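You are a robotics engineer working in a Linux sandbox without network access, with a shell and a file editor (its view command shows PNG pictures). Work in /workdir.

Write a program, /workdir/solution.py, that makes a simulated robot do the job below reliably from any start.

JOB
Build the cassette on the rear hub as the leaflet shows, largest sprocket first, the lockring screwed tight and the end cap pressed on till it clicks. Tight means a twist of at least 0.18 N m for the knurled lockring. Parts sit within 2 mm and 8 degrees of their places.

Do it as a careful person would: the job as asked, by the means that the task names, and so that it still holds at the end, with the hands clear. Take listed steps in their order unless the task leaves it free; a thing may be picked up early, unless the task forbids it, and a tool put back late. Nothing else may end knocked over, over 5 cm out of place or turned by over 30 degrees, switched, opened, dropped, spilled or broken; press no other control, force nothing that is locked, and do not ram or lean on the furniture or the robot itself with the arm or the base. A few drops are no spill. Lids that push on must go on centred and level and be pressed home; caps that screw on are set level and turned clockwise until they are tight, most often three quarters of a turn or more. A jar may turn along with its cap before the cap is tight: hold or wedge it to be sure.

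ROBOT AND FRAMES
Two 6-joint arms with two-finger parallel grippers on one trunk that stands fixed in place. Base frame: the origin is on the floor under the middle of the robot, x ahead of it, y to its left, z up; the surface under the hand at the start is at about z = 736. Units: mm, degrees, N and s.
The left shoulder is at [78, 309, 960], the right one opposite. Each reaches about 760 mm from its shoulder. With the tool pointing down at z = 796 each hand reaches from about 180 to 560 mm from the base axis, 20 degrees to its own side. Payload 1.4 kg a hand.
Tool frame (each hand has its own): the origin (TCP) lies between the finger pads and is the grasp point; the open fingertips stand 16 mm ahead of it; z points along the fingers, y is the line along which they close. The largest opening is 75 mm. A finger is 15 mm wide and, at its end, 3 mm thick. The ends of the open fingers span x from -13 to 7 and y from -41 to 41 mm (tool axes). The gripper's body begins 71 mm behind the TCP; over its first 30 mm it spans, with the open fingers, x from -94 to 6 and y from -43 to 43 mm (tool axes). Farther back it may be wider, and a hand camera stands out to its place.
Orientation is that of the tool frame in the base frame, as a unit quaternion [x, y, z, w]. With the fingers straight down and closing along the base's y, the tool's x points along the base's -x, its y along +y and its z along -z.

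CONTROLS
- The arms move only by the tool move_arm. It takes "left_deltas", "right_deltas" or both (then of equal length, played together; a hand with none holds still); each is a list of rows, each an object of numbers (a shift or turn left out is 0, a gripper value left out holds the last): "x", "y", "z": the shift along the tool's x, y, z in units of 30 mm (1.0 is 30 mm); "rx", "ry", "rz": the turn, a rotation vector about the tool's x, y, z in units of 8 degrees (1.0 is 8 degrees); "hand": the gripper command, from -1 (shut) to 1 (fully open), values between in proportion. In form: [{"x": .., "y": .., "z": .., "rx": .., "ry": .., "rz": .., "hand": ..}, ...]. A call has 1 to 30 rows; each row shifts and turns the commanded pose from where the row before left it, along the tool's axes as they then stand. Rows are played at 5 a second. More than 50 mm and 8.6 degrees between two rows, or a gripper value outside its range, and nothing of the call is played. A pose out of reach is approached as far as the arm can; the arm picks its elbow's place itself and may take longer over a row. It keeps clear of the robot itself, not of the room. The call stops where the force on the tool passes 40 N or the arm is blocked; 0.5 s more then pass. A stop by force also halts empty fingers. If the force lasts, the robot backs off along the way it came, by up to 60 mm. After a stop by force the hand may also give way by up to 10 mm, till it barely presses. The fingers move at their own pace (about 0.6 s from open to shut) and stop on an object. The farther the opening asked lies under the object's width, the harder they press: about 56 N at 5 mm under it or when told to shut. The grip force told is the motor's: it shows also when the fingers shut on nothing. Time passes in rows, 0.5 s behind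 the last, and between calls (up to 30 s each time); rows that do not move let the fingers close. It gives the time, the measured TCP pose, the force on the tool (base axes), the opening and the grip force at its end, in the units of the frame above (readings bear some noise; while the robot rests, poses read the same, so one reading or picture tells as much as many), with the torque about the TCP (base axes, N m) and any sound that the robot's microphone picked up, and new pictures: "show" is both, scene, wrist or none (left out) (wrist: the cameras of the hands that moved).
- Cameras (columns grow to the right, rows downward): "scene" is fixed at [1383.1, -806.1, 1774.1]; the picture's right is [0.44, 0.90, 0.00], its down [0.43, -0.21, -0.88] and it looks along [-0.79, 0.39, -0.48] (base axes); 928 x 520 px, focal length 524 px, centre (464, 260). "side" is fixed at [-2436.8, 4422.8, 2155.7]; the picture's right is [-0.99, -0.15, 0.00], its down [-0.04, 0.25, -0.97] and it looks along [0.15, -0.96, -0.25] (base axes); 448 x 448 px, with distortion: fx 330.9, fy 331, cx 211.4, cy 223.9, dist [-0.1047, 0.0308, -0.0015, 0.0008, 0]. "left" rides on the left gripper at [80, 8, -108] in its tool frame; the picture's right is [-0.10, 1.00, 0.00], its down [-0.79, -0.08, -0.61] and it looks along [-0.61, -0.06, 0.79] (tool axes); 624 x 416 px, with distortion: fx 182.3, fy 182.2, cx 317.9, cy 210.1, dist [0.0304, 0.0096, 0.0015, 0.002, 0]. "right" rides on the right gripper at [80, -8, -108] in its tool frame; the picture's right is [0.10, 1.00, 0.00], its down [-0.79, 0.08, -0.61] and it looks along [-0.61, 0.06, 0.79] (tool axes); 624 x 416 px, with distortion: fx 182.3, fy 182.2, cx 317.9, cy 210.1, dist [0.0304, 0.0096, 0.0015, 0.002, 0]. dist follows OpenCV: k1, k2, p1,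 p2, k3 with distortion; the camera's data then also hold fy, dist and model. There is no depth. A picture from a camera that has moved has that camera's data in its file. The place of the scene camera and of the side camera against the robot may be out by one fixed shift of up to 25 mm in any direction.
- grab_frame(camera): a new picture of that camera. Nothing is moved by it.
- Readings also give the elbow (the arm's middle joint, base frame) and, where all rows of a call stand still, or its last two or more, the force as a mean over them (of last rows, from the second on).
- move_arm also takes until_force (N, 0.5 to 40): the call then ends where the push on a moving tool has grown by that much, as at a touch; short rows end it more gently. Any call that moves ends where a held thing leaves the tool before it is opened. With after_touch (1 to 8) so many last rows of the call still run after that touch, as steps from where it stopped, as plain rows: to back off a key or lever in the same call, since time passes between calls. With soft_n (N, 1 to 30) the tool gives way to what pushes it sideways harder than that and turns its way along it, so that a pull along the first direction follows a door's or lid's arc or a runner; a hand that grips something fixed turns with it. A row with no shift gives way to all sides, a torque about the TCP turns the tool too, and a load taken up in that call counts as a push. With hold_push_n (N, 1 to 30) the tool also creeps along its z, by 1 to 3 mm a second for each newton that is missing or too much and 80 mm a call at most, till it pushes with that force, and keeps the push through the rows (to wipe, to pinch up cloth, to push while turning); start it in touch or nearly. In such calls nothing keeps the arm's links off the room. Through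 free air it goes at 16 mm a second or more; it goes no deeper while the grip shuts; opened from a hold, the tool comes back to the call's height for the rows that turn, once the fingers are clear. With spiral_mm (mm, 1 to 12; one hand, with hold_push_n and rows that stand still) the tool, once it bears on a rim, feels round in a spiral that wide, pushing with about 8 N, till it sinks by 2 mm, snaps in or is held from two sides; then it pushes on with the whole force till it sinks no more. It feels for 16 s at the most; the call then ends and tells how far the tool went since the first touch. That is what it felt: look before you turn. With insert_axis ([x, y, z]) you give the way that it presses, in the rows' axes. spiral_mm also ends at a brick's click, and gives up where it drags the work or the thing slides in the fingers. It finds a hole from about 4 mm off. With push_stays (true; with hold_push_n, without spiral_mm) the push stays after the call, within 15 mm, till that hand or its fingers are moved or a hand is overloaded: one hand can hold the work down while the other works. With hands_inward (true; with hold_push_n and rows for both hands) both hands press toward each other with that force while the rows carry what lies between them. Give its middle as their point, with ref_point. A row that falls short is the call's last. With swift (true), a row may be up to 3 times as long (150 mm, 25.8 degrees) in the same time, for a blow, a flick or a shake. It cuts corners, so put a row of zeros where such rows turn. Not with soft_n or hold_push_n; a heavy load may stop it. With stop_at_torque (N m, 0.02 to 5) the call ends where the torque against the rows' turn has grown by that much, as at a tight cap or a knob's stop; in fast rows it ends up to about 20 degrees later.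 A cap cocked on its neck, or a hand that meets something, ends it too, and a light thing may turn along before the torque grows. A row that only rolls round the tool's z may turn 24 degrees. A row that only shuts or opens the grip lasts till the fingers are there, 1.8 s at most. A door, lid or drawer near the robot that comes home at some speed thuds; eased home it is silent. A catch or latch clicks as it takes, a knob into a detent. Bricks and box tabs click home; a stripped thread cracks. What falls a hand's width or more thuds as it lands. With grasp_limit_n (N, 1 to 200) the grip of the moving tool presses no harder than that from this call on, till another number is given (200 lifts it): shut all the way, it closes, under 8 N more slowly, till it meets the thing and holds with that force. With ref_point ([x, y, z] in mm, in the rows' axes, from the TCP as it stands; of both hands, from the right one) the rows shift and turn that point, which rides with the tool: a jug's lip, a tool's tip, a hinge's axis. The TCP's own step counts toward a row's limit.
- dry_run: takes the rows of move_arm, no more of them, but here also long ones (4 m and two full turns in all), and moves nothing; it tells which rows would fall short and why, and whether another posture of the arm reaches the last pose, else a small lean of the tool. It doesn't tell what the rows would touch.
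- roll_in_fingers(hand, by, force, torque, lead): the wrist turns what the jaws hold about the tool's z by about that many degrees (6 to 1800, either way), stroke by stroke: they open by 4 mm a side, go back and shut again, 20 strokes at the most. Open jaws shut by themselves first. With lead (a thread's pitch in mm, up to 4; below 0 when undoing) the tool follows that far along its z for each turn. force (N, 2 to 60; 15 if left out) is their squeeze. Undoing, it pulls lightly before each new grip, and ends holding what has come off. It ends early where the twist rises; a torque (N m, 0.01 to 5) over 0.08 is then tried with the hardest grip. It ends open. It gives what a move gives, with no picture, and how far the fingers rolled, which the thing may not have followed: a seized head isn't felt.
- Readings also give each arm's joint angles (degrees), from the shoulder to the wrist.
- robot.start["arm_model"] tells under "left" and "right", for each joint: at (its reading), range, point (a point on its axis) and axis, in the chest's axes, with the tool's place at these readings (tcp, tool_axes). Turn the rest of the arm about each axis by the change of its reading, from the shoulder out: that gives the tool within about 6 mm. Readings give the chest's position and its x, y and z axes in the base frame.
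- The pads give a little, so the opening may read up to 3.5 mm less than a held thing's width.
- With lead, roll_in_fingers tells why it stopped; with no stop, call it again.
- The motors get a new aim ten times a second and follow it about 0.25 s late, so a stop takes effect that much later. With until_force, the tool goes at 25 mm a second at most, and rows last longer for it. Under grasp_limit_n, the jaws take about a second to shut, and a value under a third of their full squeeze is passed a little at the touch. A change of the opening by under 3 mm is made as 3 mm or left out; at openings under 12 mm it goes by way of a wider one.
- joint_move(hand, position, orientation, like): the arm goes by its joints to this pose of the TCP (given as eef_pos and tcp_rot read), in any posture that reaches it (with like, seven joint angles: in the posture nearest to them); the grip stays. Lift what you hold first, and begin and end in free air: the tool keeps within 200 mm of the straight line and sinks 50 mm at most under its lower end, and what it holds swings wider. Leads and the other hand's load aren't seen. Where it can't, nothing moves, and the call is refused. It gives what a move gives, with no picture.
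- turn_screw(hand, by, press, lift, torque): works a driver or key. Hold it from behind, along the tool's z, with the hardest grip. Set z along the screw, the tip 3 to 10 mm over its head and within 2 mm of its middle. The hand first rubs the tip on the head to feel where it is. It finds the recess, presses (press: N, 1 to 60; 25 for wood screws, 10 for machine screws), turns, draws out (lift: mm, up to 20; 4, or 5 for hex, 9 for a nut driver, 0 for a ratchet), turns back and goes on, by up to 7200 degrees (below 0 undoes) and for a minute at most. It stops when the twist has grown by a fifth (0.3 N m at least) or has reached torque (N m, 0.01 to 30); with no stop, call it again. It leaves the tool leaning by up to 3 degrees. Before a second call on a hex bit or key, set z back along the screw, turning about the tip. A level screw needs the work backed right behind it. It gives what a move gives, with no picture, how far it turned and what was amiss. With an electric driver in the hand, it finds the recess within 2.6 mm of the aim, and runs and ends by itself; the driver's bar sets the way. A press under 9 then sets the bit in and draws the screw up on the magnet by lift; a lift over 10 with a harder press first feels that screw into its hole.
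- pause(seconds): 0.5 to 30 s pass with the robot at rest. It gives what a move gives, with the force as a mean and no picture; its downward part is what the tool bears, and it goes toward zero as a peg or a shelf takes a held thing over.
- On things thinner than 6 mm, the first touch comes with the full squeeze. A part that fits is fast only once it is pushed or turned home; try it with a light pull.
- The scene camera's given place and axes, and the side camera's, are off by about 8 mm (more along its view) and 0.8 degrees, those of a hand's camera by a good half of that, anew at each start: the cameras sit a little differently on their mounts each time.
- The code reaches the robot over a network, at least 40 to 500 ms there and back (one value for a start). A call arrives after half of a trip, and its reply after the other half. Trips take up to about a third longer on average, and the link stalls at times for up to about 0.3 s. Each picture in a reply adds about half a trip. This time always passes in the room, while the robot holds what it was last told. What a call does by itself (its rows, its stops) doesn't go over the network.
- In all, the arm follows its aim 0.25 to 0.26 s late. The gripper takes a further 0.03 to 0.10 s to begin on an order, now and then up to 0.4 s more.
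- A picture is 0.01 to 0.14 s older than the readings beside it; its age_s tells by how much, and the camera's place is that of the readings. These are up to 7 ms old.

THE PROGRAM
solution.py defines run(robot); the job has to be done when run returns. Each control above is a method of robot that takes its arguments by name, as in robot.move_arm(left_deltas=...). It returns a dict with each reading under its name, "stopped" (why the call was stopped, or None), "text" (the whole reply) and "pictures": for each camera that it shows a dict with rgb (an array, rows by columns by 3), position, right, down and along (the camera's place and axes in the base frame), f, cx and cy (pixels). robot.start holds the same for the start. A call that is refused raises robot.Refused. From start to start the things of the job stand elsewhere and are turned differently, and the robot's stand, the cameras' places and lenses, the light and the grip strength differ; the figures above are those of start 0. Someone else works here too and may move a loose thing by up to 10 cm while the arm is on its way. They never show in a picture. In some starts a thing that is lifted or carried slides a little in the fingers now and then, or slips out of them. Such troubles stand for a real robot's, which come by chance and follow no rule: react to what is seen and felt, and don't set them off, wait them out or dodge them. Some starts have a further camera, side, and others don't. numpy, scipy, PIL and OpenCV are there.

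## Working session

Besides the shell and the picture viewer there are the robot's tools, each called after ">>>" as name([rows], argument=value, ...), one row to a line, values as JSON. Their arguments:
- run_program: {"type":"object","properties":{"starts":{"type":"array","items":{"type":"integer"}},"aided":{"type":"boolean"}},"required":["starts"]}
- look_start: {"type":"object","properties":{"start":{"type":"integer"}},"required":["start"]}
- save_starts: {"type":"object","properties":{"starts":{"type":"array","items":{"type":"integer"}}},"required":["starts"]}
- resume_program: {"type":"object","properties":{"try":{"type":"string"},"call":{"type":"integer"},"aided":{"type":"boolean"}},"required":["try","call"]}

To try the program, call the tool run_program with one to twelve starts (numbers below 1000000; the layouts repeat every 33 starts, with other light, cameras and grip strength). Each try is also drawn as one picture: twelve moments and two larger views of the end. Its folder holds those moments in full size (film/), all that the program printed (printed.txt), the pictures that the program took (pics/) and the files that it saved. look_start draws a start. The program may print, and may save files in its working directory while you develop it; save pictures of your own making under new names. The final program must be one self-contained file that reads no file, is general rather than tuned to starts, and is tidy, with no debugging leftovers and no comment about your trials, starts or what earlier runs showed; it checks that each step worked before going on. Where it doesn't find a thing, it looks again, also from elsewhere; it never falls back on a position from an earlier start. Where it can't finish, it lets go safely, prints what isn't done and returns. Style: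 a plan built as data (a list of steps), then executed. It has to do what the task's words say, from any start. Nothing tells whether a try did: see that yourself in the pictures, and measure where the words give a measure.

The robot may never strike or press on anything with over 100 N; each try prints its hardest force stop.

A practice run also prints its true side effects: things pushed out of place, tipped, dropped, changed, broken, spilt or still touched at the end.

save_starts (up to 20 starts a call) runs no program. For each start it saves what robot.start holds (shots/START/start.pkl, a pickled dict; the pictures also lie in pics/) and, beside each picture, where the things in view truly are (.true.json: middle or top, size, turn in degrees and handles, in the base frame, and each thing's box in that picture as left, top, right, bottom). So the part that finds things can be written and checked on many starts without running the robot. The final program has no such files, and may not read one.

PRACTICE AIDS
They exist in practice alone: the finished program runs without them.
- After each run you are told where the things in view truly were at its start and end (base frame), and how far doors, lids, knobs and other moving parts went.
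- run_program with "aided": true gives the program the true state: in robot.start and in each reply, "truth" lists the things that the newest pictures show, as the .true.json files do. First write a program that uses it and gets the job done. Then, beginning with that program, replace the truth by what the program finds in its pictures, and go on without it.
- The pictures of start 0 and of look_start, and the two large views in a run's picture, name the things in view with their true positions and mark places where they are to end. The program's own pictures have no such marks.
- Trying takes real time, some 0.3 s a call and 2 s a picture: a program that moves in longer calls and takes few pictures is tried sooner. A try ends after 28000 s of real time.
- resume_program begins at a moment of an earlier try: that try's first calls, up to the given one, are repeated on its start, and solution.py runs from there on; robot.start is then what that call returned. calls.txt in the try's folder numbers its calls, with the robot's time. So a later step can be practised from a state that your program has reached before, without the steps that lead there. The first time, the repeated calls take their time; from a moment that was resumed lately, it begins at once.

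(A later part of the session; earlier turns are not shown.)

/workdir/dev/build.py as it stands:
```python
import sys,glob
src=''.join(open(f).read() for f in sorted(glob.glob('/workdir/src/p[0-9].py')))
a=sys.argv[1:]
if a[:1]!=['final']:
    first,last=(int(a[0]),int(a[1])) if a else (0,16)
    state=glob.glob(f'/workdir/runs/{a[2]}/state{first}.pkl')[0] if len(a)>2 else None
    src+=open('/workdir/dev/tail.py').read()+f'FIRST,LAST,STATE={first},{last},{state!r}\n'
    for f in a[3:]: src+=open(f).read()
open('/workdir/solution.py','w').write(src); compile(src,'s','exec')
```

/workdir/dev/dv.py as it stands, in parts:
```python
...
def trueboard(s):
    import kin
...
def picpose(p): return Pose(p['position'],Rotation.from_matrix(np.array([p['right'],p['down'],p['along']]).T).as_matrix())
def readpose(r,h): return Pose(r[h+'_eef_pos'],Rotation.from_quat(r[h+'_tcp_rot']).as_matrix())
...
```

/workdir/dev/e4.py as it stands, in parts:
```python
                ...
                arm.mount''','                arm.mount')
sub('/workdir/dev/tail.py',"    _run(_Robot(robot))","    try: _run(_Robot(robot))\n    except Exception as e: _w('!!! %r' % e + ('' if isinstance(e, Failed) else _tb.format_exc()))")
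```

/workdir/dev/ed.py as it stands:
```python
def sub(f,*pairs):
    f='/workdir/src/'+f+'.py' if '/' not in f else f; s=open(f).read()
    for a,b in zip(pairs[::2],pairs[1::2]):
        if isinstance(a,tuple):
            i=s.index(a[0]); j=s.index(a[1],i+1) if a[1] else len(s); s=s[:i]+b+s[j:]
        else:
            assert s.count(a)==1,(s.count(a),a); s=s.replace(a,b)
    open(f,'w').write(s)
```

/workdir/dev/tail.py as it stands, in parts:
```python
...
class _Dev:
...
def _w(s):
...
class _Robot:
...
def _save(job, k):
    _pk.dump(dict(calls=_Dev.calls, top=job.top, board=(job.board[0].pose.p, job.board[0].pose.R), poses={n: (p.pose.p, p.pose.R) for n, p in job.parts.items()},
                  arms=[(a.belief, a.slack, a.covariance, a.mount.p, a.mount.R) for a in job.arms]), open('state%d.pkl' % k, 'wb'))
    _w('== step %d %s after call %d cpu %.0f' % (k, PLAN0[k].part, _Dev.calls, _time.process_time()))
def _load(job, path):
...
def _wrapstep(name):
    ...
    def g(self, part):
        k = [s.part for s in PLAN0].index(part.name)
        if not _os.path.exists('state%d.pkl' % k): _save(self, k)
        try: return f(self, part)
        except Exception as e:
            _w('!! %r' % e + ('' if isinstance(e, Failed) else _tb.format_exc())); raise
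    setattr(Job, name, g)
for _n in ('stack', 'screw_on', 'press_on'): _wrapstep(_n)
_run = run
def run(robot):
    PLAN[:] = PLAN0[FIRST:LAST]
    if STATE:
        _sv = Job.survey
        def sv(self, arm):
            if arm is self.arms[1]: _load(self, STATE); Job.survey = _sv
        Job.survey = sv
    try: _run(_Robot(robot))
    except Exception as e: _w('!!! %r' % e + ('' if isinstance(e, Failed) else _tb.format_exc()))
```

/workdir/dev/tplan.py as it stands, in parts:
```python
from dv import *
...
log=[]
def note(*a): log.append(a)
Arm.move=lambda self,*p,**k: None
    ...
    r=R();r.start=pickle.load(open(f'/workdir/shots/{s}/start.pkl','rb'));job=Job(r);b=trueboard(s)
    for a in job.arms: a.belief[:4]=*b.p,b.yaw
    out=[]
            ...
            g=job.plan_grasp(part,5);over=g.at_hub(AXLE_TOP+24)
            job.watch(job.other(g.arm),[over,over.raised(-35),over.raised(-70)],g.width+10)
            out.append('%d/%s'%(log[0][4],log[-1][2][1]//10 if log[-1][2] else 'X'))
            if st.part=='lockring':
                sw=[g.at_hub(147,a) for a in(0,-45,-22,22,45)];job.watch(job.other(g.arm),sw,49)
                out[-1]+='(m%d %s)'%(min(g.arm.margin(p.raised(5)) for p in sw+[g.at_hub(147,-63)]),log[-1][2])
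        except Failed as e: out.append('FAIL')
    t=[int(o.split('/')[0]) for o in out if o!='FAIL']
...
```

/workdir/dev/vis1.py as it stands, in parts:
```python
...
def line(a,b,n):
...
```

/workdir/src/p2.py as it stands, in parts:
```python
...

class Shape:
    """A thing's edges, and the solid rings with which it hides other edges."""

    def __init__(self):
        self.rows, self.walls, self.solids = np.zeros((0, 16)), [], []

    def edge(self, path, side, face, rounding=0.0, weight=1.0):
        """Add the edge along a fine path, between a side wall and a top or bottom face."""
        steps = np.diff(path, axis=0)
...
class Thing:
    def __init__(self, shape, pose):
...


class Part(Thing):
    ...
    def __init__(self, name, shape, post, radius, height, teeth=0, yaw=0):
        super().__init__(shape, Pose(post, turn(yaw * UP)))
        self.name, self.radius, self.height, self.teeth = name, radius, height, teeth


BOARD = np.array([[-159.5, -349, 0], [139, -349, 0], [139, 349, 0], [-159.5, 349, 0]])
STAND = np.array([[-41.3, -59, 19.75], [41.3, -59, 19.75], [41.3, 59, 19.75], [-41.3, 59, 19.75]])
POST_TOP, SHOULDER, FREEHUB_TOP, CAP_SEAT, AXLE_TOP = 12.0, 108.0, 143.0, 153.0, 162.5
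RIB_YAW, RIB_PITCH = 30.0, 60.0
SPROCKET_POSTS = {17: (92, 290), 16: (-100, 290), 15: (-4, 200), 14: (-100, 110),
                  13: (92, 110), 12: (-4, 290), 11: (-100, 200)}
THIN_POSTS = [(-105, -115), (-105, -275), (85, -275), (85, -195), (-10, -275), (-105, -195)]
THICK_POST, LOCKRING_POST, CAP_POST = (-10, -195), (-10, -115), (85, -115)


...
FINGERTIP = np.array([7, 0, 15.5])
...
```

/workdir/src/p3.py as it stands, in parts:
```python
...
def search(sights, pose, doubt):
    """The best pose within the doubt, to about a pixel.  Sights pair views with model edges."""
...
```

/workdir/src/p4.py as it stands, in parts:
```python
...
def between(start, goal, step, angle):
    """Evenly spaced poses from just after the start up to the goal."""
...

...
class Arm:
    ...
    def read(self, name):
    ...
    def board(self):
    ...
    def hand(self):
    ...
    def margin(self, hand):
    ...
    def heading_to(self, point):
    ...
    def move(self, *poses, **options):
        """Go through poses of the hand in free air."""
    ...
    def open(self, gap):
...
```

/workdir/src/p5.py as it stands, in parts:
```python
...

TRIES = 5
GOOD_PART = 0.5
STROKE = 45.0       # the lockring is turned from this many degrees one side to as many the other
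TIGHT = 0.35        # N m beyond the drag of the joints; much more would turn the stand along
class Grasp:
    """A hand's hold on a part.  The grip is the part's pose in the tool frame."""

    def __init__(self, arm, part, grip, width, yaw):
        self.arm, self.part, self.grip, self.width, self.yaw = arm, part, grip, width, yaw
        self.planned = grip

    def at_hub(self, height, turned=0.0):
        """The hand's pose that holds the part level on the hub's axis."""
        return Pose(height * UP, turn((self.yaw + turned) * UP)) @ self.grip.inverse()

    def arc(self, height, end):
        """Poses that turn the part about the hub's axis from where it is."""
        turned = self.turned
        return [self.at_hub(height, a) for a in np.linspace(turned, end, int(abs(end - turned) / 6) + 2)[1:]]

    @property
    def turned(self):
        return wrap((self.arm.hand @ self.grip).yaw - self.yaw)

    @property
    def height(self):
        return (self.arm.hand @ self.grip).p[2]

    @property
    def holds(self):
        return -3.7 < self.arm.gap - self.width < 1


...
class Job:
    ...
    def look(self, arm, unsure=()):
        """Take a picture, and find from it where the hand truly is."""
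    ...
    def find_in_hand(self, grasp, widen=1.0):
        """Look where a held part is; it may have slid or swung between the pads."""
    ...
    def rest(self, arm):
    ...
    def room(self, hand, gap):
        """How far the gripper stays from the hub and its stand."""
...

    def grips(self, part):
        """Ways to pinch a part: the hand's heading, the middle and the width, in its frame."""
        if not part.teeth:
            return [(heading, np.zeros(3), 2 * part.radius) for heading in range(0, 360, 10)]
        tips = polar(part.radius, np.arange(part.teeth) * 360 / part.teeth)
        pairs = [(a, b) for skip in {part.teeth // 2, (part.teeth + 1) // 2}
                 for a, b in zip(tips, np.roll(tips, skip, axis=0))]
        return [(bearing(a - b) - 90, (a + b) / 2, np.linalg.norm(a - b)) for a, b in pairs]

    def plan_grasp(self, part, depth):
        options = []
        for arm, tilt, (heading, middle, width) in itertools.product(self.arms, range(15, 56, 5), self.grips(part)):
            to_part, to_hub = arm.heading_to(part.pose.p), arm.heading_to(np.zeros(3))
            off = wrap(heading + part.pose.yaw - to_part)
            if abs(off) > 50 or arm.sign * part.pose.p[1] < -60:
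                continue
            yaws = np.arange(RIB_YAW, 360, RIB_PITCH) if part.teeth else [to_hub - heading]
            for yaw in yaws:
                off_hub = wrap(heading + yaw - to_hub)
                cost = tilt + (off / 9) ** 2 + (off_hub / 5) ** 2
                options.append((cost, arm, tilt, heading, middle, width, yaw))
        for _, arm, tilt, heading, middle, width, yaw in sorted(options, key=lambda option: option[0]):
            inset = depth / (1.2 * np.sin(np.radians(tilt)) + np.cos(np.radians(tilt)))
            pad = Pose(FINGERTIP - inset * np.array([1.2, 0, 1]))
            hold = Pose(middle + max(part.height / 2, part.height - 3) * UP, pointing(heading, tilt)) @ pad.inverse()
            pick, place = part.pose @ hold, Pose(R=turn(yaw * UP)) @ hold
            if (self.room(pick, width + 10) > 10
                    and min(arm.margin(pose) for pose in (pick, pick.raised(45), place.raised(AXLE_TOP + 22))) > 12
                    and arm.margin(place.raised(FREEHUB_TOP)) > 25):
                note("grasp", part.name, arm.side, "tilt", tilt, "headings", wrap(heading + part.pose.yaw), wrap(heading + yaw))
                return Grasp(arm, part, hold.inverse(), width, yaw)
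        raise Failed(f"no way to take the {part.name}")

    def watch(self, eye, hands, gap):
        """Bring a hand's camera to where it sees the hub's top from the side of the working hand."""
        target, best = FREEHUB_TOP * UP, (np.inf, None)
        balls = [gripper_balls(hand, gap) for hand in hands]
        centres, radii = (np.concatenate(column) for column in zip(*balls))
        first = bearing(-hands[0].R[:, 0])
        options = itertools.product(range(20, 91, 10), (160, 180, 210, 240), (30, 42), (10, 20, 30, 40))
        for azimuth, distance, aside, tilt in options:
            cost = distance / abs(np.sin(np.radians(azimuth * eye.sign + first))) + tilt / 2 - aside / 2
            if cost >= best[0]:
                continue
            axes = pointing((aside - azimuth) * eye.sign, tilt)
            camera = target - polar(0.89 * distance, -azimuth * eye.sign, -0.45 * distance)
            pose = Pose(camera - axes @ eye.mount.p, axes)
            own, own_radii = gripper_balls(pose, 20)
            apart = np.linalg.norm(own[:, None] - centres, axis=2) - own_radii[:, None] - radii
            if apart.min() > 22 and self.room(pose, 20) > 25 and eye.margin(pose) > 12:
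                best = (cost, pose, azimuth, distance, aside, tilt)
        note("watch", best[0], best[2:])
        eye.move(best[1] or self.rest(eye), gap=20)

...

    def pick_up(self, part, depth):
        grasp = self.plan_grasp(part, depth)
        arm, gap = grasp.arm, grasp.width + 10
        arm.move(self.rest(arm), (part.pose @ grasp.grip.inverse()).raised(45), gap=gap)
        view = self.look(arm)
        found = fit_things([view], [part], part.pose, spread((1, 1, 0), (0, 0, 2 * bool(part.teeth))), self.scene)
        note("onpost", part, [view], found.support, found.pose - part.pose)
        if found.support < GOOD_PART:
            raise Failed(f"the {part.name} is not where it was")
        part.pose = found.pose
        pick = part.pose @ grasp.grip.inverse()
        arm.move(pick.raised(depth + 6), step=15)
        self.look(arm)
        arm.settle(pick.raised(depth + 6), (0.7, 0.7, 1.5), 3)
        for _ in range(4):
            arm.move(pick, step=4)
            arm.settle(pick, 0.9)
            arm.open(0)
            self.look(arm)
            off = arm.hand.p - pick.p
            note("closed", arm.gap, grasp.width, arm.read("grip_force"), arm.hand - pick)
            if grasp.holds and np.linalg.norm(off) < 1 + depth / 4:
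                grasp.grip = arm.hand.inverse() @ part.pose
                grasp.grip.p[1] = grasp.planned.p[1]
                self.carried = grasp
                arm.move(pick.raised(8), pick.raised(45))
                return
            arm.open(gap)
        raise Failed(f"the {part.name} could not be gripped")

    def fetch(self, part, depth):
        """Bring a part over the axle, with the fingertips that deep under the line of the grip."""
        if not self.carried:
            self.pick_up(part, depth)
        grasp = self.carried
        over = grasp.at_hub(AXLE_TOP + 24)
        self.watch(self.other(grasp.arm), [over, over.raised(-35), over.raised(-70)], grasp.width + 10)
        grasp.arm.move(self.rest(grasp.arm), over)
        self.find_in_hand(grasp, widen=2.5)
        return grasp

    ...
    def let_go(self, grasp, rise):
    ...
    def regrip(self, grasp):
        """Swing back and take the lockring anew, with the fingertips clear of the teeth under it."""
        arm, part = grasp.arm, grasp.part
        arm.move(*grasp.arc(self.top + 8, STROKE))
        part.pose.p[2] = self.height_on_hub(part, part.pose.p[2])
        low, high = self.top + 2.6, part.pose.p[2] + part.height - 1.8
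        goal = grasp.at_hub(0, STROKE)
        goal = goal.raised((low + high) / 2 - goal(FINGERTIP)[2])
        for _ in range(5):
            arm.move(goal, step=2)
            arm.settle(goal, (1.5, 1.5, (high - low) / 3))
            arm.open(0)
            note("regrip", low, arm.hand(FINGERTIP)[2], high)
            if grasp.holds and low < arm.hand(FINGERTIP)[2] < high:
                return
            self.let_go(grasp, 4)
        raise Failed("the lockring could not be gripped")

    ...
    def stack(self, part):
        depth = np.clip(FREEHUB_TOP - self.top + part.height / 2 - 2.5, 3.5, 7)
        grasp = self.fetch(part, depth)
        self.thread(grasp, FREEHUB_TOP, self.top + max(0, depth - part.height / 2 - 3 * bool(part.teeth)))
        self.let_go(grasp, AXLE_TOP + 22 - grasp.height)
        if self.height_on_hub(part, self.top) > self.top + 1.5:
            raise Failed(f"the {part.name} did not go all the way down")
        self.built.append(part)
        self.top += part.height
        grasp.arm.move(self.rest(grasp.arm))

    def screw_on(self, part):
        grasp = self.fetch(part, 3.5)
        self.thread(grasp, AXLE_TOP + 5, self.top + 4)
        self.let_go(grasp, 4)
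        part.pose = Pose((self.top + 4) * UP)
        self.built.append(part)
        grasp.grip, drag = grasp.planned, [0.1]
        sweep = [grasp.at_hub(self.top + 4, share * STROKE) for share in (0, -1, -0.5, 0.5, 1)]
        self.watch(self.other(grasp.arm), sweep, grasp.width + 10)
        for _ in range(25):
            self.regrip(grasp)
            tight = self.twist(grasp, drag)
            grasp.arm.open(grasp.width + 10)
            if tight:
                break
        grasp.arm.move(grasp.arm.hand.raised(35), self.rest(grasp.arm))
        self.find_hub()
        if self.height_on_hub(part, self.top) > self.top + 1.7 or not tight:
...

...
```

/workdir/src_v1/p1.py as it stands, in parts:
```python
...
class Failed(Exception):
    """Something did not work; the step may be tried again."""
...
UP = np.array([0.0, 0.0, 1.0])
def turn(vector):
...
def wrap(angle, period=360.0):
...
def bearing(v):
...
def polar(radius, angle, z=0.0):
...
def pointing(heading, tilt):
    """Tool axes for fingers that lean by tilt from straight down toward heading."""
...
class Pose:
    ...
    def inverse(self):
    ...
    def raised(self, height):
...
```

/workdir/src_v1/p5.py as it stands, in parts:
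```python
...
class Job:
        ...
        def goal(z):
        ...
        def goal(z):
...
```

```bash
cd /workdir && tail -14 runs/017*/log.txt | cut -c1-260; ls runs/017*/film runs/017*/pics | tr '\n' ' '; cat runs/017*/printed.txt
```

```text
look left #26 0.62 [-0.1 0.2 0.3 0.1 -0.1 0.1]
   c66 t63 l 1r  p[610.2 172.1 791.2] F[1.3 0.1 0.9] M[0.01, 0.04, 0.0] g75.0/0  
   c67 t64 l 1r  p[610.2 172.1 791.2] F[0.5 -0.1 0.8] M[-0.01, 0.03, 0.02] g75.0/0  
   c68 t65 l 1r  p[610.2 172.1 791.2] F[0.2 0.2 1.3] M[-0.02, 0.08, 0.03] g75.0/0  
   c69 t66 l 4r  p[611.3 173.0 778.9] F[-1.0 0.4 1.9] M[0.0, 0.01, 0.0] g75.0/0  
   c70 t68 l 1r  p[611.4 173.5 778.5] F[-3.6 -0.9 2.8] M[0.03, 0.06, 0.02] g70.2/58  
look left #27 0.61 [-0.3 -0.9 0.0 0.0 0.0 0.0]
closed 70.20 72.56 57.80 [-0.5 -0.3 0.2 -0.2 -0.1 -0.1]
   c72 t70 l 5r  p[611.9 175.0 818.7] F[0.0 0.2 -3.1] M[-0.04, -0.02, 0.0] g70.2/58  
watch 219.62 (80,210,42,10)
   c73 t72 r 8r  p[537.2 -225.7 890.1] F[-7.7 -2.0 -1.8] M[-0.01, -0.03, 0.04] g19.8/0  
   c74 t74 l 17r  p[472.1 127.8 917.4] F[1.1 -0.8 -0.2] M[0.01, 0.02, 0.0] g0.0/40 stopped in row 6 (left hand): the held thing left the tool; the commanded pose is now the measured one stopped in row 6 (left hand): the held thing left the tool; the commanded 
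!! Failed('stopped in row 6 (left hand): the held thing left the tool; the commanded pose is now the measured one')
!!! Failed('stopped in row 6 (left hand): the held thing left the tool; the commanded pose is now the measured one')
runs/017_start46/film: 00_0s.png 01_5s.png 02_11s.png 03_23s.png 04_29s.png 05_34s.png 06_40s.png 07_45s.png 08_51s.png 09_64s.png 10_70s.png 11_74s.png  runs/017_start46/pics: 000_left.json 000_left.png 000_right.json 000_right.png 000_scene.json 000_scene.png 000_side.json 000_side.png 001_left.json 001_left.png 003_left.json 003_left.png 006_right.json 006_right.png 008_right.json 008_right.png 011_left.json 011_left.png 013_left.json 013_left.png 014_right.json 014_right.png 016_right.json 016_right.png 019_right.json 019_right.png 024_right.json 024_right.png 030_right.json 030_right.png 031_left.json 031_left.png 039_right.json 039_right.png 040_left.json 040_left.png 045_right.json 045_right.png 046_left.json 046_left.png 053_right.json 053_right.png 054_left.json 054_left.png 056_right.json 056_right.png 057_left.json 057_left.png 060_right.json 060_right.png 061_left.json 061_left.png 066_left.json 066_left.png 067_right.json 067_right.png 071_left.json 071_left.png 073_left.json 073_left.png 075_left.json 075_left.png 082_left.json 082_left.png 
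```

View /workdir/runs/017_start46/film.png

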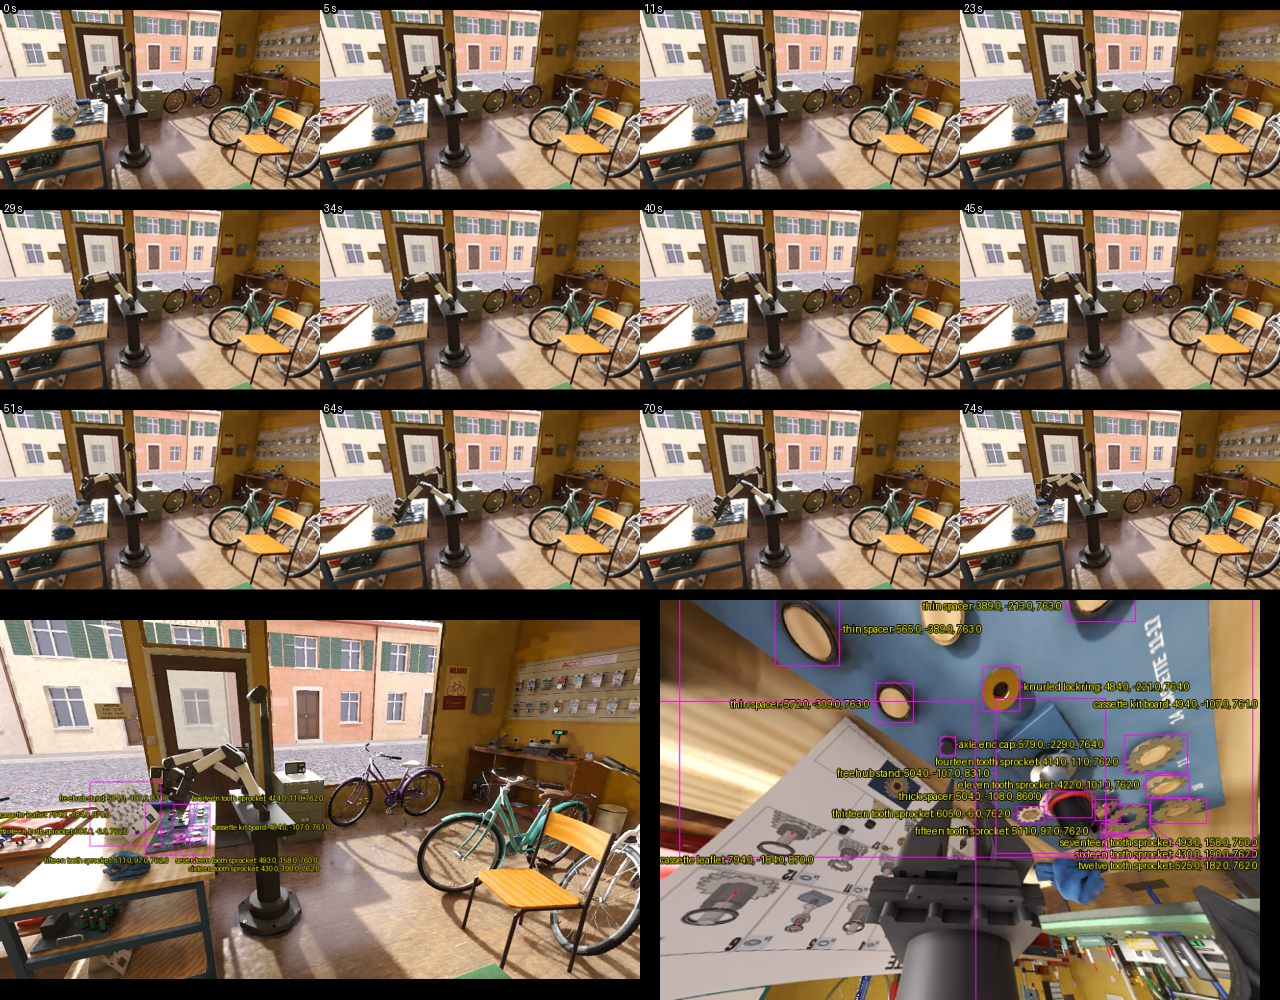

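```bash
cd /workdir/dev && cat > e5.py <<'E'
from ed import sub
sub('p5',
'''TRIES = 5
''','''TRIES = 5
CARRY = 40.0        # height at which parts are carried over the board
''',
'''    def watch(self''','''    def route(self, grasp, start, goal):
        """Hand poses that carry a part from one pose to another: low, and round the other parts."""
        if start.p[2] > goal.p[2]:
            return self.route(grasp, goal, start)[::-1]
        grid = itertools.product((-120, -95, -55, -5, 40, 90), grasp.arm.sign * np.arange(-25, 250, 45), [CARRY])
        ways = np.array([[start.p, via, stage, (*stage[:2], goal.p[2]), goal.p]
                         for via, stage in itertools.product(grid, repeat=2)])
        legs = np.diff(ways, axis=1)
        points = ways[:, :-1] + np.linspace(0.05, 0.95, 10)[:, None, None, None] * legs
        risk = 1 + 30 * (np.linalg.norm(points[..., :2], axis=-1) < 90) * (points[..., 2] < AXLE_TOP)
        for other in self.parts.values():
            if other is not grasp.part and other not in self.built:
                apart = np.linalg.norm((points - other.pose.p)[..., :2], axis=-1) - other.radius - grasp.part.radius
                risk = risk + np.clip(1 - apart / 8, 0, 3) * points[..., 2] / CARRY
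        turns = [turn(share * (goal - start)[3:]) @ start.R for share in (0, 0.5, 1, 1, 1)]
        for way in ways[np.argsort((risk * np.linalg.norm(legs, axis=-1)).sum((0, 2)))]:
            hands = [Pose(p, R) @ grasp.grip.inverse() for p, R in zip(way, turns)]
            passed = (pose for a, b in zip(hands, hands[1:]) for pose in between(a, b, 40, 20))
            if all(self.room(pose, grasp.width) > 8 and grasp.arm.margin(pose) > 8 for pose in passed):
                note("route", way[1:3, :2])
                return hands
        raise Failed(f"no way to carry the {grasp.part.name}")

    def watch(self''',
('    def pick_up','        view = self.look(arm)'),
'''    def pick_up(self, grasp, depth):
        arm, part, gap = grasp.arm, grasp.part, grasp.width + 10
        arm.move(self.rest(arm), (part.pose @ grasp.grip.inverse()).raised(45), gap=gap)
''',
'arm.move(pick.raised(8), pick.raised(45))','arm.move(pick.raised(10))',
('        if not self.carried:','        self.find_in_hand(grasp, widen'),
'''        grasp = self.plan_grasp(part, depth)
        over = Pose((AXLE_TOP + 24) * UP, turn(grasp.yaw * UP))
        route = self.route(grasp, part.pose.raised(CARRY - part.pose.p[2]), over)
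        self.watch(self.other(grasp.arm), route[::-1] + [route[-1].raised(-70)], grasp.width + 10)
        self.pick_up(grasp, depth)
        grasp.arm.move(*route, step=30)
''')
sub('/workdir/dev/tail.py',
"    except Exception as e: _w('!!! %r' % e + ('' if isinstance(e, Failed) else _tb.format_exc()))",
"""    except Exception as e:
        _w('!!! %r' % e + ('' if isinstance(e, Failed) else _tb.format_exc()))
        _save(_Dev.job, 99); _snap(_Dev.job)
def _snap(job):
    try:
        for a in job.arms:
            if a.hand.p[2] < 215 and (a.read('grip_force') < 5 or a.gap < 5): a.move(a.hand.raised(215 - a.hand.p[2]))
        for a in job.arms:
            if a.read('grip_force') > 5 and a.gap > 5: continue
            a.move(job.rest(a)); job.look(a)
            for y in (110, 260):
                a.move(Pose((-10, y * a.sign, 190 if y < 150 else 120), pointing(0, 10))); job.look(a)
            a.move(job.rest(a))
    except Exception as e: _w('snap %r' % e)""",
"PLAN0[k].part,","PLAN0[k].part if k < 16 else '',")
sub('/workdir/dev/tplan.py','a.belief[:4]=*b.p,b.yaw','a.belief[:4]=*b.p,b.yaw;a.mount=readpose(r.start,a.side).inverse()@picpose(r.start["pictures"][a.side])',
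"job.watch(job.other(g.arm),[over,over.raised(-35),over.raised(-70)],g.width+10)","t0=time.time();ro=job.route(g,part.pose.raised(CARRY-part.pose.p[2]),over@g.grip);T.append(time.time()-t0);job.watch(job.other(g.arm),ro[::-1]+[over.raised(-70)],g.width+10);job.built.append(part)\n            if s==0: print(part.name,part.pose.p[:2],log[1][1].ravel())",
"log=[]","log=[];T=[]","max(t),","max(t),'%.1fs'%max(T[-16:]),")
E
python e5.py; OMP_NUM_THREADS=1 python tplan.py
```

```text
Traceback (most recent call last):
  File "/workdir/dev/tplan.py", line 15, in <module>
    if s==0: print(part.name,part.pose.p[:2],log[1][1].ravel())
                                             ~~~^^^
IndexError: list index out of range
```

```bash
cd /workdir/dev && sed -i 's/^def note(\*a): log.append(a)/import dv; dv.note=lambda *a: log.append(a)/' tplan.py; OMP_NUM_THREADS=1 python tplan.py
```

```text
thick spacer [ -10. -195.] [  40. -155.   40. -110.]
sprocket 17 [ 92. 290.] [  90.  245. -120.   20.]
thin spacer 1 [-105. -115.] [ -95. -110.  -95. -110.]
sprocket 16 [-100.  290.] [-55. 110. -95.  20.]
thin spacer 2 [-105. -275.] [  40. -155.   40. -110.]
sprocket 15 [ -4. 200.] [ -5. 155.  -5. 155.]
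thin spacer 3 [  85. -275.] [  40. -245.   40. -110.]
sprocket 14 [-100.  110.] [-95. 110. -95. 110.]
thin spacer 4 [  85. -195.] [  40. -110.   40. -110.]
sprocket 13 [ 92. 110.] [ 90. 110.  40. 110.]
thin spacer 5 [ -10. -275.] [  40. -155.   40. -110.]
sprocket 12 [ -4. 290.] [ -5. 245.  -5. 245.]
thin spacer 6 [-105. -195.] [ -95. -155.  -95. -155.]
sprocket 11 [-100.  200.] [-55. 110. -55. 110.]
lockring [ -10. -115.] [  -5. -110.   -5. -110.]
end cap [  85. -115.] [  40. -110.   40. -110.]
0 30 0.1s 0 False 25/24(m-12 (50, 240, 42, 30)) | 1 30 0.1s 0 False 30/24(m-12 (50, 240, 42, 30)) | 2 30 0.2s 0 False 30/24(m-12 (50, 240, 42, 30)) | 3 35 0.2s 0 False 35/24(m-12 (50, 240, 42, 10)) | 4 40 0.0s 0 False 20/24(m10 (60, 240, 42, 40)) | 5 25 0.2s 0 False 25/24(m5 (50, 240, 42, 30)) | 6 35 0.2s 0 False 35/24(m-12 (40, 240, 42, 10)) | 7 25 0.2s 0 False 25/24(m9 (50, 240, 42, 30)) | 8 30 0.1s 0 False 30/24(m-12 (50, 240, 42, 30)) | 9 35 0.2s 0 False 35/24(m-12 (50, 240, 42, 10)) | 10 35 0.1s 0 False 35/24(m-12 (50, 240, 42, 10)) | 11 30 0.1s 0 False 30/24(m-12 (50, 240, 42, 30)) | 12 40 0.2s 0 False 40/21(m-12 (40, 240, 42, 10)) | 13 40 0.0s 0 False 20/24(m14 (60, 240, 42, 40)) | 14 35 0.2s 0 False 35/24(m-12 (40, 240, 42, 10)) | 15 45 0.2s 0 False 45/21(m-12 (50, 240, 42, 10)) | 16 30 0.2s 0 False 30/24(m-12 (60, 240, 42, 30)) | 17 35 0.1s 0 False 30/24(m-12 (50, 240, 42, 30)) | 18 30 0.1s 0 False 30/24(m-12 (50, 240, 42, 30)) | 19 25 0.1s 0 False 25/24(m-12 (50, 240, 42, 30)) | 20 25 0.2s 0 False 25/24(m0 (60, 240, 42, 30)) | 21 25 0.1s 1 False 15/24(m20 (30, 240, 42, 40)) | 22 25 0.2s 0 False 25/24(m3 (50, 240, 42, 30)) | 23 25 0.2s 0 False 25/24(m10 (50, 240, 42, 30)) | 24 35 0.1s 0 False 35/24(m-12 (50, 240, 42, 10)) | 25 25 0.1s 0 False 25/24(m-12 (50, 240, 42, 30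)) | 26 20 0.2s 0 False 20/24(m7 (50, 240, 42, 40)) | 27 20 0.2s 0 False 20/24(m13 (50, 240, 42, 40)) | 28 35 0.0s 0 False 20/24(m14 (60, 240, 42, 40)) | 29 30 0.2s 0 False 30/24(m-12 (50, 240, 42, 30)) | 30 40 0.0s 0 False 25/24(m9 (60, 240, 42, 30)) | 31 30 0.1s 0 False 30/24(m-12 (50, 240, 42, 30)) | 32 25 0.1s 0 False 20/24(m7 (60, 240, 42, 40)) | 
```

```bash
cd /workdir/dev && cat > t10.py <<'E'
from dv import *
class R: pass
for s in (0,1,3,6,12,15,13,21,27):
    r=R();r.start=pickle.load(open(f'/workdir/shots/{s}/start.pkl','rb'));job=Job(r);b=trueboard(s)
    print(s,b.p,end=' ')
    for a in job.arms:
        a.belief[:4]=*b.p,b.yaw;h=a.heading_to(np.zeros(3));print('\n    ',a.side,end=' ')
        for t in range(10,56,5):
            ok=[d for d in range(-90,91,5) if a.margin(Pose((0,0,153),pointing(h+d,t))@Pose(-FINGERTIP))>15]
            print(t,(min(ok),max(ok)) if ok else '-',end=' ')
    print()
E
OMP_NUM_THREADS=1 python t10.py
```

```text
0 [502.09  -6.45 747.57] 
     left 10 - 15 - 20 - 25 (-25, 25) 30 (-45, 45) 35 (-55, 55) 40 (-60, 60) 45 (-65, 65) 50 (-65, 65) 55 (-65, 65) 
     right 10 - 15 - 20 - 25 (-35, 35) 30 (-50, 50) 35 (-60, 60) 40 (-65, 65) 45 (-65, 65) 50 (-70, 70) 55 (-70, 70) 
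1 [492.76  30.22 760.17] 
     left 10 - 15 - 20 (-25, 25) 25 (-50, 50) 30 (-60, 60) 35 (-65, 65) 40 (-65, 65) 45 (-70, 70) 50 (-70, 70) 55 (-70, 70) 
     right 10 - 15 - 20 - 25 - 30 (-35, 35) 35 (-50, 50) 40 (-55, 55) 45 (-60, 60) 50 (-65, 65) 55 (-65, 65) 
3 [441.01 127.55 748.17] 
     left 10 (-90, 90) 15 (-90, 90) 20 (-85, 85) 25 (-85, 85) 30 (-85, 85) 35 (-80, 80) 40 (-80, 80) 45 (-80, 80) 50 (-80, 80) 55 (-75, 75) 
     right 10 - 15 - 20 - 25 - 30 - 35 (-30, 30) 40 (-45, 45) 45 (-50, 50) 50 (-55, 55) 55 (-60, 60) 
6 [421.88 149.06 746.97] 
     left 10 (-90, 90) 15 (-90, 90) 20 (-90, 90) 25 (-90, 90) 30 (-90, 90) 35 (-85, 85) 40 (-85, 85) 45 (-80, 80) 50 (-80, 80) 55 (-75, 75) 
     right 10 - 15 - 20 - 25 - 30 - 35 (-30, 30) 40 (-40, 40) 45 (-50, 50) 50 (-55, 55) 55 (-60, 60) 
12 [436.1  152.48 753.17] 
     left 10 (-90, 90) 15 (-90, 90) 20 (-90, 90) 25 (-85, 85) 30 (-85, 85) 35 (-85, 85) 40 (-80, 80) 45 (-80, 80) 50 (-80, 80) 55 (-75, 75) 
     right 10 - 15 - 20 - 25 - 30 - 35 (-10, 10) 40 (-35, 35) 45 (-45, 45) 50 (-50, 50) 55 (-55, 55) 
15 [495.76 126.58 758.57] 
     left 10 - 15 (-50, 50) 20 (-65, 65) 25 (-70, 70) 30 (-70, 70) 35 (-75, 75) 40 (-75, 75) 45 (-75, 75) 50 (-75, 75) 55 (-75, 75) 
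     right 10 - 15 - 20 - 25 - 30 - 35 - 40 (-10, 10) 45 (-30, 30) 50 (-40, 40) 55 (-45, 45) 
13 [ 504.1  -107.31  752.57] 
     left 10 - 15 - 20 - 25 - 30 - 35 - 40 (-25, 25) 45 (-35, 35) 50 (-45, 45) 55 (-50, 50) 
     right 10 - 15 (-40, 40) 20 (-60, 60) 25 (-65, 65) 30 (-70, 70) 35 (-70, 70) 40 (-70, 70) 45 (-75, 75) 50 (-75, 75) 55 (-75, 75) 
21 [428.45 -56.65 748.37] 
     left 10 - 15 - 20 (-30, 30) 25 (-55, 55) 30 (-60, 60) 35 (-65, 65) 40 (-70, 70) 45 (-70, 70) 50 (-70, 70) 55 (-70, 70) 
     right 10 (-70, 70) 15 (-75, 75) 20 (-80, 80) 25 (-80, 80) 30 (-80, 80) 35 (-80, 80) 40 (-80, 80) 45 (-80, 80) 50 (-75, 75) 55 (-75, 75) 
27 [394.42  47.12 757.17] 
     left 10 (-80, 80) 15 (-80, 80) 20 (-80, 80) 25 (-80, 80) 30 (-80, 80) 35 (-80, 80) 40 (-80, 80) 45 (-80, 80) 50 (-75, 75) 55 (-75, 75) 
     right 10 - 15 (-35, 35) 20 (-55, 55) 25 (-65, 65) 30 (-70, 70) 35 (-70, 70) 40 (-70, 70) 45 (-70, 70) 50 (-75, 75) 55 (-75, 75) 
```

```bash
cd /workdir/dev && cat > e6.py <<'E'
from ed import sub
sub('p5',
'''    def __init__(self, arm, part, grip, width, yaw):
        self.arm, self.part, self.grip, self.width, self.yaw = arm, part, grip, width, yaw
        self.planned = grip
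''','''    def __init__(self, arm, part, pinch, tilt, depth, yaw):
        self.arm, self.part, self.width, self.depth, self.yaw = arm, part, pinch.width, depth, yaw
        inset = depth / (1.2 * np.sin(np.radians(tilt)) + np.cos(np.radians(tilt)))
        pad = Pose(FINGERTIP - inset * np.array([1.2, 0, 1]))
        self.grip = self.planned = pad @ Pose(pinch.middle, pointing(pinch.heading, tilt)).inverse()
''',
'''    """A hand's hold on a part.  The grip is the part's pose in the tool frame."""
''','''    """A hand's hold on a part, with the fingertips reaching by depth under the pinched line.

    The grip is the part's pose in the tool frame; yaw is how it is to be turned on the hub.
    """
''',
('    def grips(self','    def route'),
'''    def plan_grasp(self, part, depth):
        """The most upright grasp that reaches both the part and the hub."""
        options = []
        for arm, tilt, pinch in itertools.product(self.arms, TILTS, part.pinches()):
            to_part, to_hub = arm.heading_to(part.pose.p), arm.heading_to(np.zeros(3))
            off = wrap(pinch.heading + part.pose.yaw - to_part)
            if abs(off) < 50 and arm.sign * part.pose.p[1] > -60:
                for yaw in np.arange(RIB_YAW, 360, RIB_PITCH) if part.teeth else [to_hub - pinch.heading]:
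                    cost = tilt + (off / 9) ** 2 + (wrap(pinch.heading + yaw - to_hub) / 5) ** 2
                    options.append((cost, arm, pinch, tilt, yaw))
        for _, arm, pinch, tilt, yaw in sorted(options, key=lambda option: option[0]):
            grasp = Grasp(arm, part, pinch, tilt, depth, yaw)
            pick = part.pose @ grasp.grip.inverse()
            if (self.room(pick, pinch.width + 10) > 10 and arm.margin(grasp.at_hub(FREEHUB_TOP)) > 25
                    and min(map(arm.margin, (pick, pick.raised(45), grasp.at_hub(OVER)))) > 12):
                note("grasp", part.name, arm.side, "tilt", tilt)
                return grasp
        raise Failed(f"no way to take the {part.name}")

    def plan_turning(self, part):
        """The most upright grasp with which a whole stroke can be turned at the hub."""
        for tilt, arm in itertools.product(TILTS, self.arms):
            grasp = Grasp(arm, part, part.pinches()[0], tilt, 3.5, arm.heading_to(np.zeros(3)) + 9)
            if min(arm.margin(grasp.at_hub(self.top + 8, turned)) for turned in (-STROKE - 18, STROKE)) > 12:
                note("grasp", part.name, arm.side, "tilt", tilt)
                return grasp
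        raise Failed(f"no way to turn the {part.name}")

''',
('        risk = 1 + 30','        turns = ['),
'''        risk = np.ones(points.shape[:-1])
        below = [(self.built[0], 62, 2)] + [(post, 19, 0.5) for post in self.board[1:]]
        below += [(part, part.radius, 3) for part in self.parts.values() if part not in self.built + [grasp.part]]
        for thing, radius, weight in below:
            apart = np.linalg.norm((points - thing.pose.p)[..., :2], axis=-1) - radius - grasp.part.radius
            risk += weight * np.clip(0.5 - apart / 16, 0, 1)
        risk *= points[..., 2] * np.linalg.norm(legs, axis=-1)
''',
'np.argsort((risk * np.linalg.norm(legs, axis=-1)).sum((0, 2)))','np.argsort(risk.sum((0, 2)))',
'def pick_up(self, grasp, depth):\n        arm, part, gap = grasp.arm, grasp.part, grasp.width + 10','def pick_up(self, grasp):\n        arm, part, gap, depth = grasp.arm, grasp.part, grasp.width + 10, grasp.depth',
'self.pick_up(grasp, depth)','self.pick_up(grasp)',
'Pose((AXLE_TOP + 24) * UP,','Pose(OVER * UP,',
'self.let_go(grasp, AXLE_TOP + 22 - grasp.height)','self.let_go(grasp, OVER - grasp.height)',
'''CARRY = 40.0 ''','''TILTS = range(15, 56, 5)
OVER = 186.0        # height at which parts are brought over the axle
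CARRY = 40.0 ''',
('        self.let_go(grasp, 4)\n        part.pose','        for _ in range(25)'),
'''        self.let_go(grasp, OVER - grasp.height)
        part.pose = Pose((self.top + 4) * UP)
        self.built.append(part)
        grasp, drag = self.plan_turning(part), [0.1]
        for arm in self.arms:
            arm.move(self.rest(arm))
        sweep = [grasp.at_hub(self.top + 4, share * STROKE) for share in (0, -1.3, -0.5, 0.5, 1)]
        self.watch(self.other(grasp.arm), sweep, grasp.width + 10)
        grasp.arm.move(grasp.at_hub(AXLE_TOP + 12), gap=grasp.width + 10)
        self.look(grasp.arm)
        grasp.arm.move(grasp.at_hub(self.top + 14), step=10)
''',
'arm.move(*grasp.arc(self.top + 8, STROKE))','arm.move(*grasp.arc(self.top + 9, STROKE))')
sub('p2','''        self.name, self.radius, self.height, self.teeth = name, radius, height, teeth
''','''        self.name, self.radius, self.height, self.teeth = name, radius, height, teeth

    def pinches(self):
        """Ways to pinch the part by its rim, in its own frame.  A sprocket is held by two teeth."""
        level = max(self.height / 2, self.height - 3)
        if not self.teeth:
            return [Pinch(heading, level * UP, 2 * self.radius) for heading in range(0, 360, 10)]
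        tips = polar(self.radius, np.arange(self.teeth) * 360 / self.teeth, level)
        return [Pinch(bearing(a - b) - 90, (a + b) / 2, np.linalg.norm(a - b))
                for skip in {self.teeth // 2, (self.teeth + 1) // 2}
                for a, b in zip(tips, np.roll(tips, skip, axis=0))]
''','class Shape:','''Pinch = namedtuple("Pinch", "heading middle width")


class Shape:''')
sub('/workdir/dev/tplan.py',"sw=[g.at_hub(147,a) for a in(0,-45,-22,22,45)]","g=job.plan_turning(part);out[-1]+=g.arm.side[0]+str(log[-1][4]);sw=[g.at_hub(147,a) for a in(0,-58,-22,22,45)]",
"log[-1][2])\n        except","log[-1][2][:2])\n        except")
E
python e6.py; OMP_NUM_THREADS=1 python tplan.py | sed 's/False//g'
```

```text
thick spacer [ -10. -195.] [  40. -155.   40. -110.]
sprocket 17 [ 92. 290.] [  90.  245. -120.   20.]
thin spacer 1 [-105. -115.] [-95. -65. -95. -65.]
sprocket 16 [-100.  290.] [-120.  200. -120.   20.]
thin spacer 2 [-105. -275.] [  40. -155.   40. -110.]
sprocket 15 [ -4. 200.] [ -5. 155.  -5. 155.]
thin spacer 3 [  85. -275.] [  40. -245.   40. -110.]
sprocket 14 [-100.  110.] [-55. 110.  -5. 110.]
thin spacer 4 [  85. -195.] [  40. -110.   40. -110.]
sprocket 13 [ 92. 110.] [ 90. 110.  -5. 110.]
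thin spacer 5 [ -10. -275.] [  40. -200.   40. -110.]
sprocket 12 [ -4. 290.] [ -5. 245.  -5. 110.]
thin spacer 6 [-105. -195.] [ -95. -155.  -95.  -65.]
sprocket 11 [-100.  200.] [-55. 155.  -5. 110.]
lockring [ -10. -115.] [  -5. -110.   -5. -110.]
end cap [  85. -115.] [  40. -110.   40. -110.]
0 30 0.3s 0  25/24r25(m-2 (50, 240)) | 1 30 0.4s 0  30/24l20(m1 (70, 240)) | 2 30 1.0s 0  30/24l15(m25 ()) | 3 35 1.0s 0  35/24l15(m25 ()) | 4 40 0.1s 0  20/24r15(m6 ()) | 5 25 1.0s 0  25/24l15(m26 ()) | 6 35 1.0s 0  35/24l15(m29 ()) | 7 25 1.0s 0  25/24l15(m24 ()) | 8 30 0.3s 0  30/24l25(m0 (70, 240)) | 9 35 0.9s 0  35/24l15(m15 ()) | 10 35 0.4s 0  35/24l15(m12 ()) | 11 30 0.4s 0  30/24l15(m12 ()) | 12 40 1.0s 0  40/21l15(m26 ()) | 13 40 0.1s 0  20/24r15(m11 ()) | 14 35 1.0s 0  35/24l15(m14 ()) | 15 45 1.1s 0  45/21l15(m14 ()) | 16 30 0.8s 0  30/24l15(m11 ()) | 17 35 0.4s 0  35/24l15(m3 ()) | 18 30 0.4s 0  30/24l20(m4 (70, 240)) | 19 25 0.4s 0  25/24l15(m8 ()) | 20 25 0.9s 0  25/24l15(m11 ()) | 21 25 0.4s 0  15/24r15(m22 ()) | 22 25 1.1s 0  25/24l15(m19 ()) | 23 25 1.2s 0  25/24l15(m24 ()) | 24 35 0.3s 0  35/24l35(m8 (70, 240)) | 25 25 0.4s 0  25/24l25(m9 (70, 240)) | 26 20 1.0s 0  20/24l15(m29 ()) | 27 20 1.0s 0  20/24l15(m23 ()) | 28 35 0.1s 0  20/24r15(m11 ()) | 29 30 1.0s 0  30/24l15(m16 ()) | 30 40 0.1s 0  25/24r20(m6 (50, 240)) | 31 30 0.4s 0  30/24l15(m9 ()) | 32 25 0.3s 0  20/24r15(m-1 ()) | 
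```

```bash
cd /workdir/dev && cat > e7.py <<'E'
from ed import sub
sub('p5',
('        sweep = [grasp','        grasp.arm.move(grasp.at_hub(AXLE_TOP + 12)'),'',
'grasp.at_hub(self.top + 8, turned)) for','grasp.at_hub(self.top + 14, turned)) for')
E
python e7.py; python build.py 0 16; cat > st.py <<'E'
import sys,re,glob,numpy as np
for d in sorted(sum((glob.glob('/workdir/runs/%03d_*'%int(a)) for a in sys.argv[1:]),[])):
    L=open(d+'/log.txt').read().split('\n');steps=[];big=[];t=0
    for l in L:
        m=re.match(r'   c\d+ t(\d+)',l)
        if m: t=int(m[1])
        if l.startswith('==') and 'step 99' not in l: steps.append([t,0,0,0])
        if l.startswith('held'):
            steps[-1][1]+=1;s=np.array(re.search(r'slip \[(.*?)\]',l)[1].split(),float)
            if np.linalg.norm(s[:3])>2 or np.linalg.norm(s[3:])>2.5: big.append(l[5:130])
        if ' 13r ' in l and 'torque' not in l and prev.startswith('held'): steps[-1][2]+=1
        if l.startswith('closed'): steps[-1][3]+=1
        prev=l
    def mn(tag,k):
        v=[float(re.search(r'#\d+\)? (\d\.\d\d)',l)[1]) for l in L if l.startswith(tag)];return min(v) if v else None
    se=[float(re.search(r'\[(.*?)\]',l)[1].split()[2]) for l in L if l.startswith('seated s') or l.startswith('seated t')] or [0]
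    print(d[14:],'t',t,'n',len(steps),'min',mn('look',3),mn('onpost',0),mn('seated',0),mn('hub',0),'dz',min(se),max(se),' '.join('%d'%s[1]+'w'*s[2]+'c'*(s[3]-1) for s in steps),'regrips',sum(l.startswith('regrip') for l in L))
    for l in big[:3]: print('     ',l)
    for l in [l for l in L if l.startswith(('!! ','twists','snap','note:')) or (l.startswith('   c') and not re.search(r'g[0-9.]*/\d+ *$',l) and 'torque grew' not in l)][:6]: print('    >',re.sub(r' M\[.*?\]','',l.strip())[:150])
E
```

```text
(no output)
```

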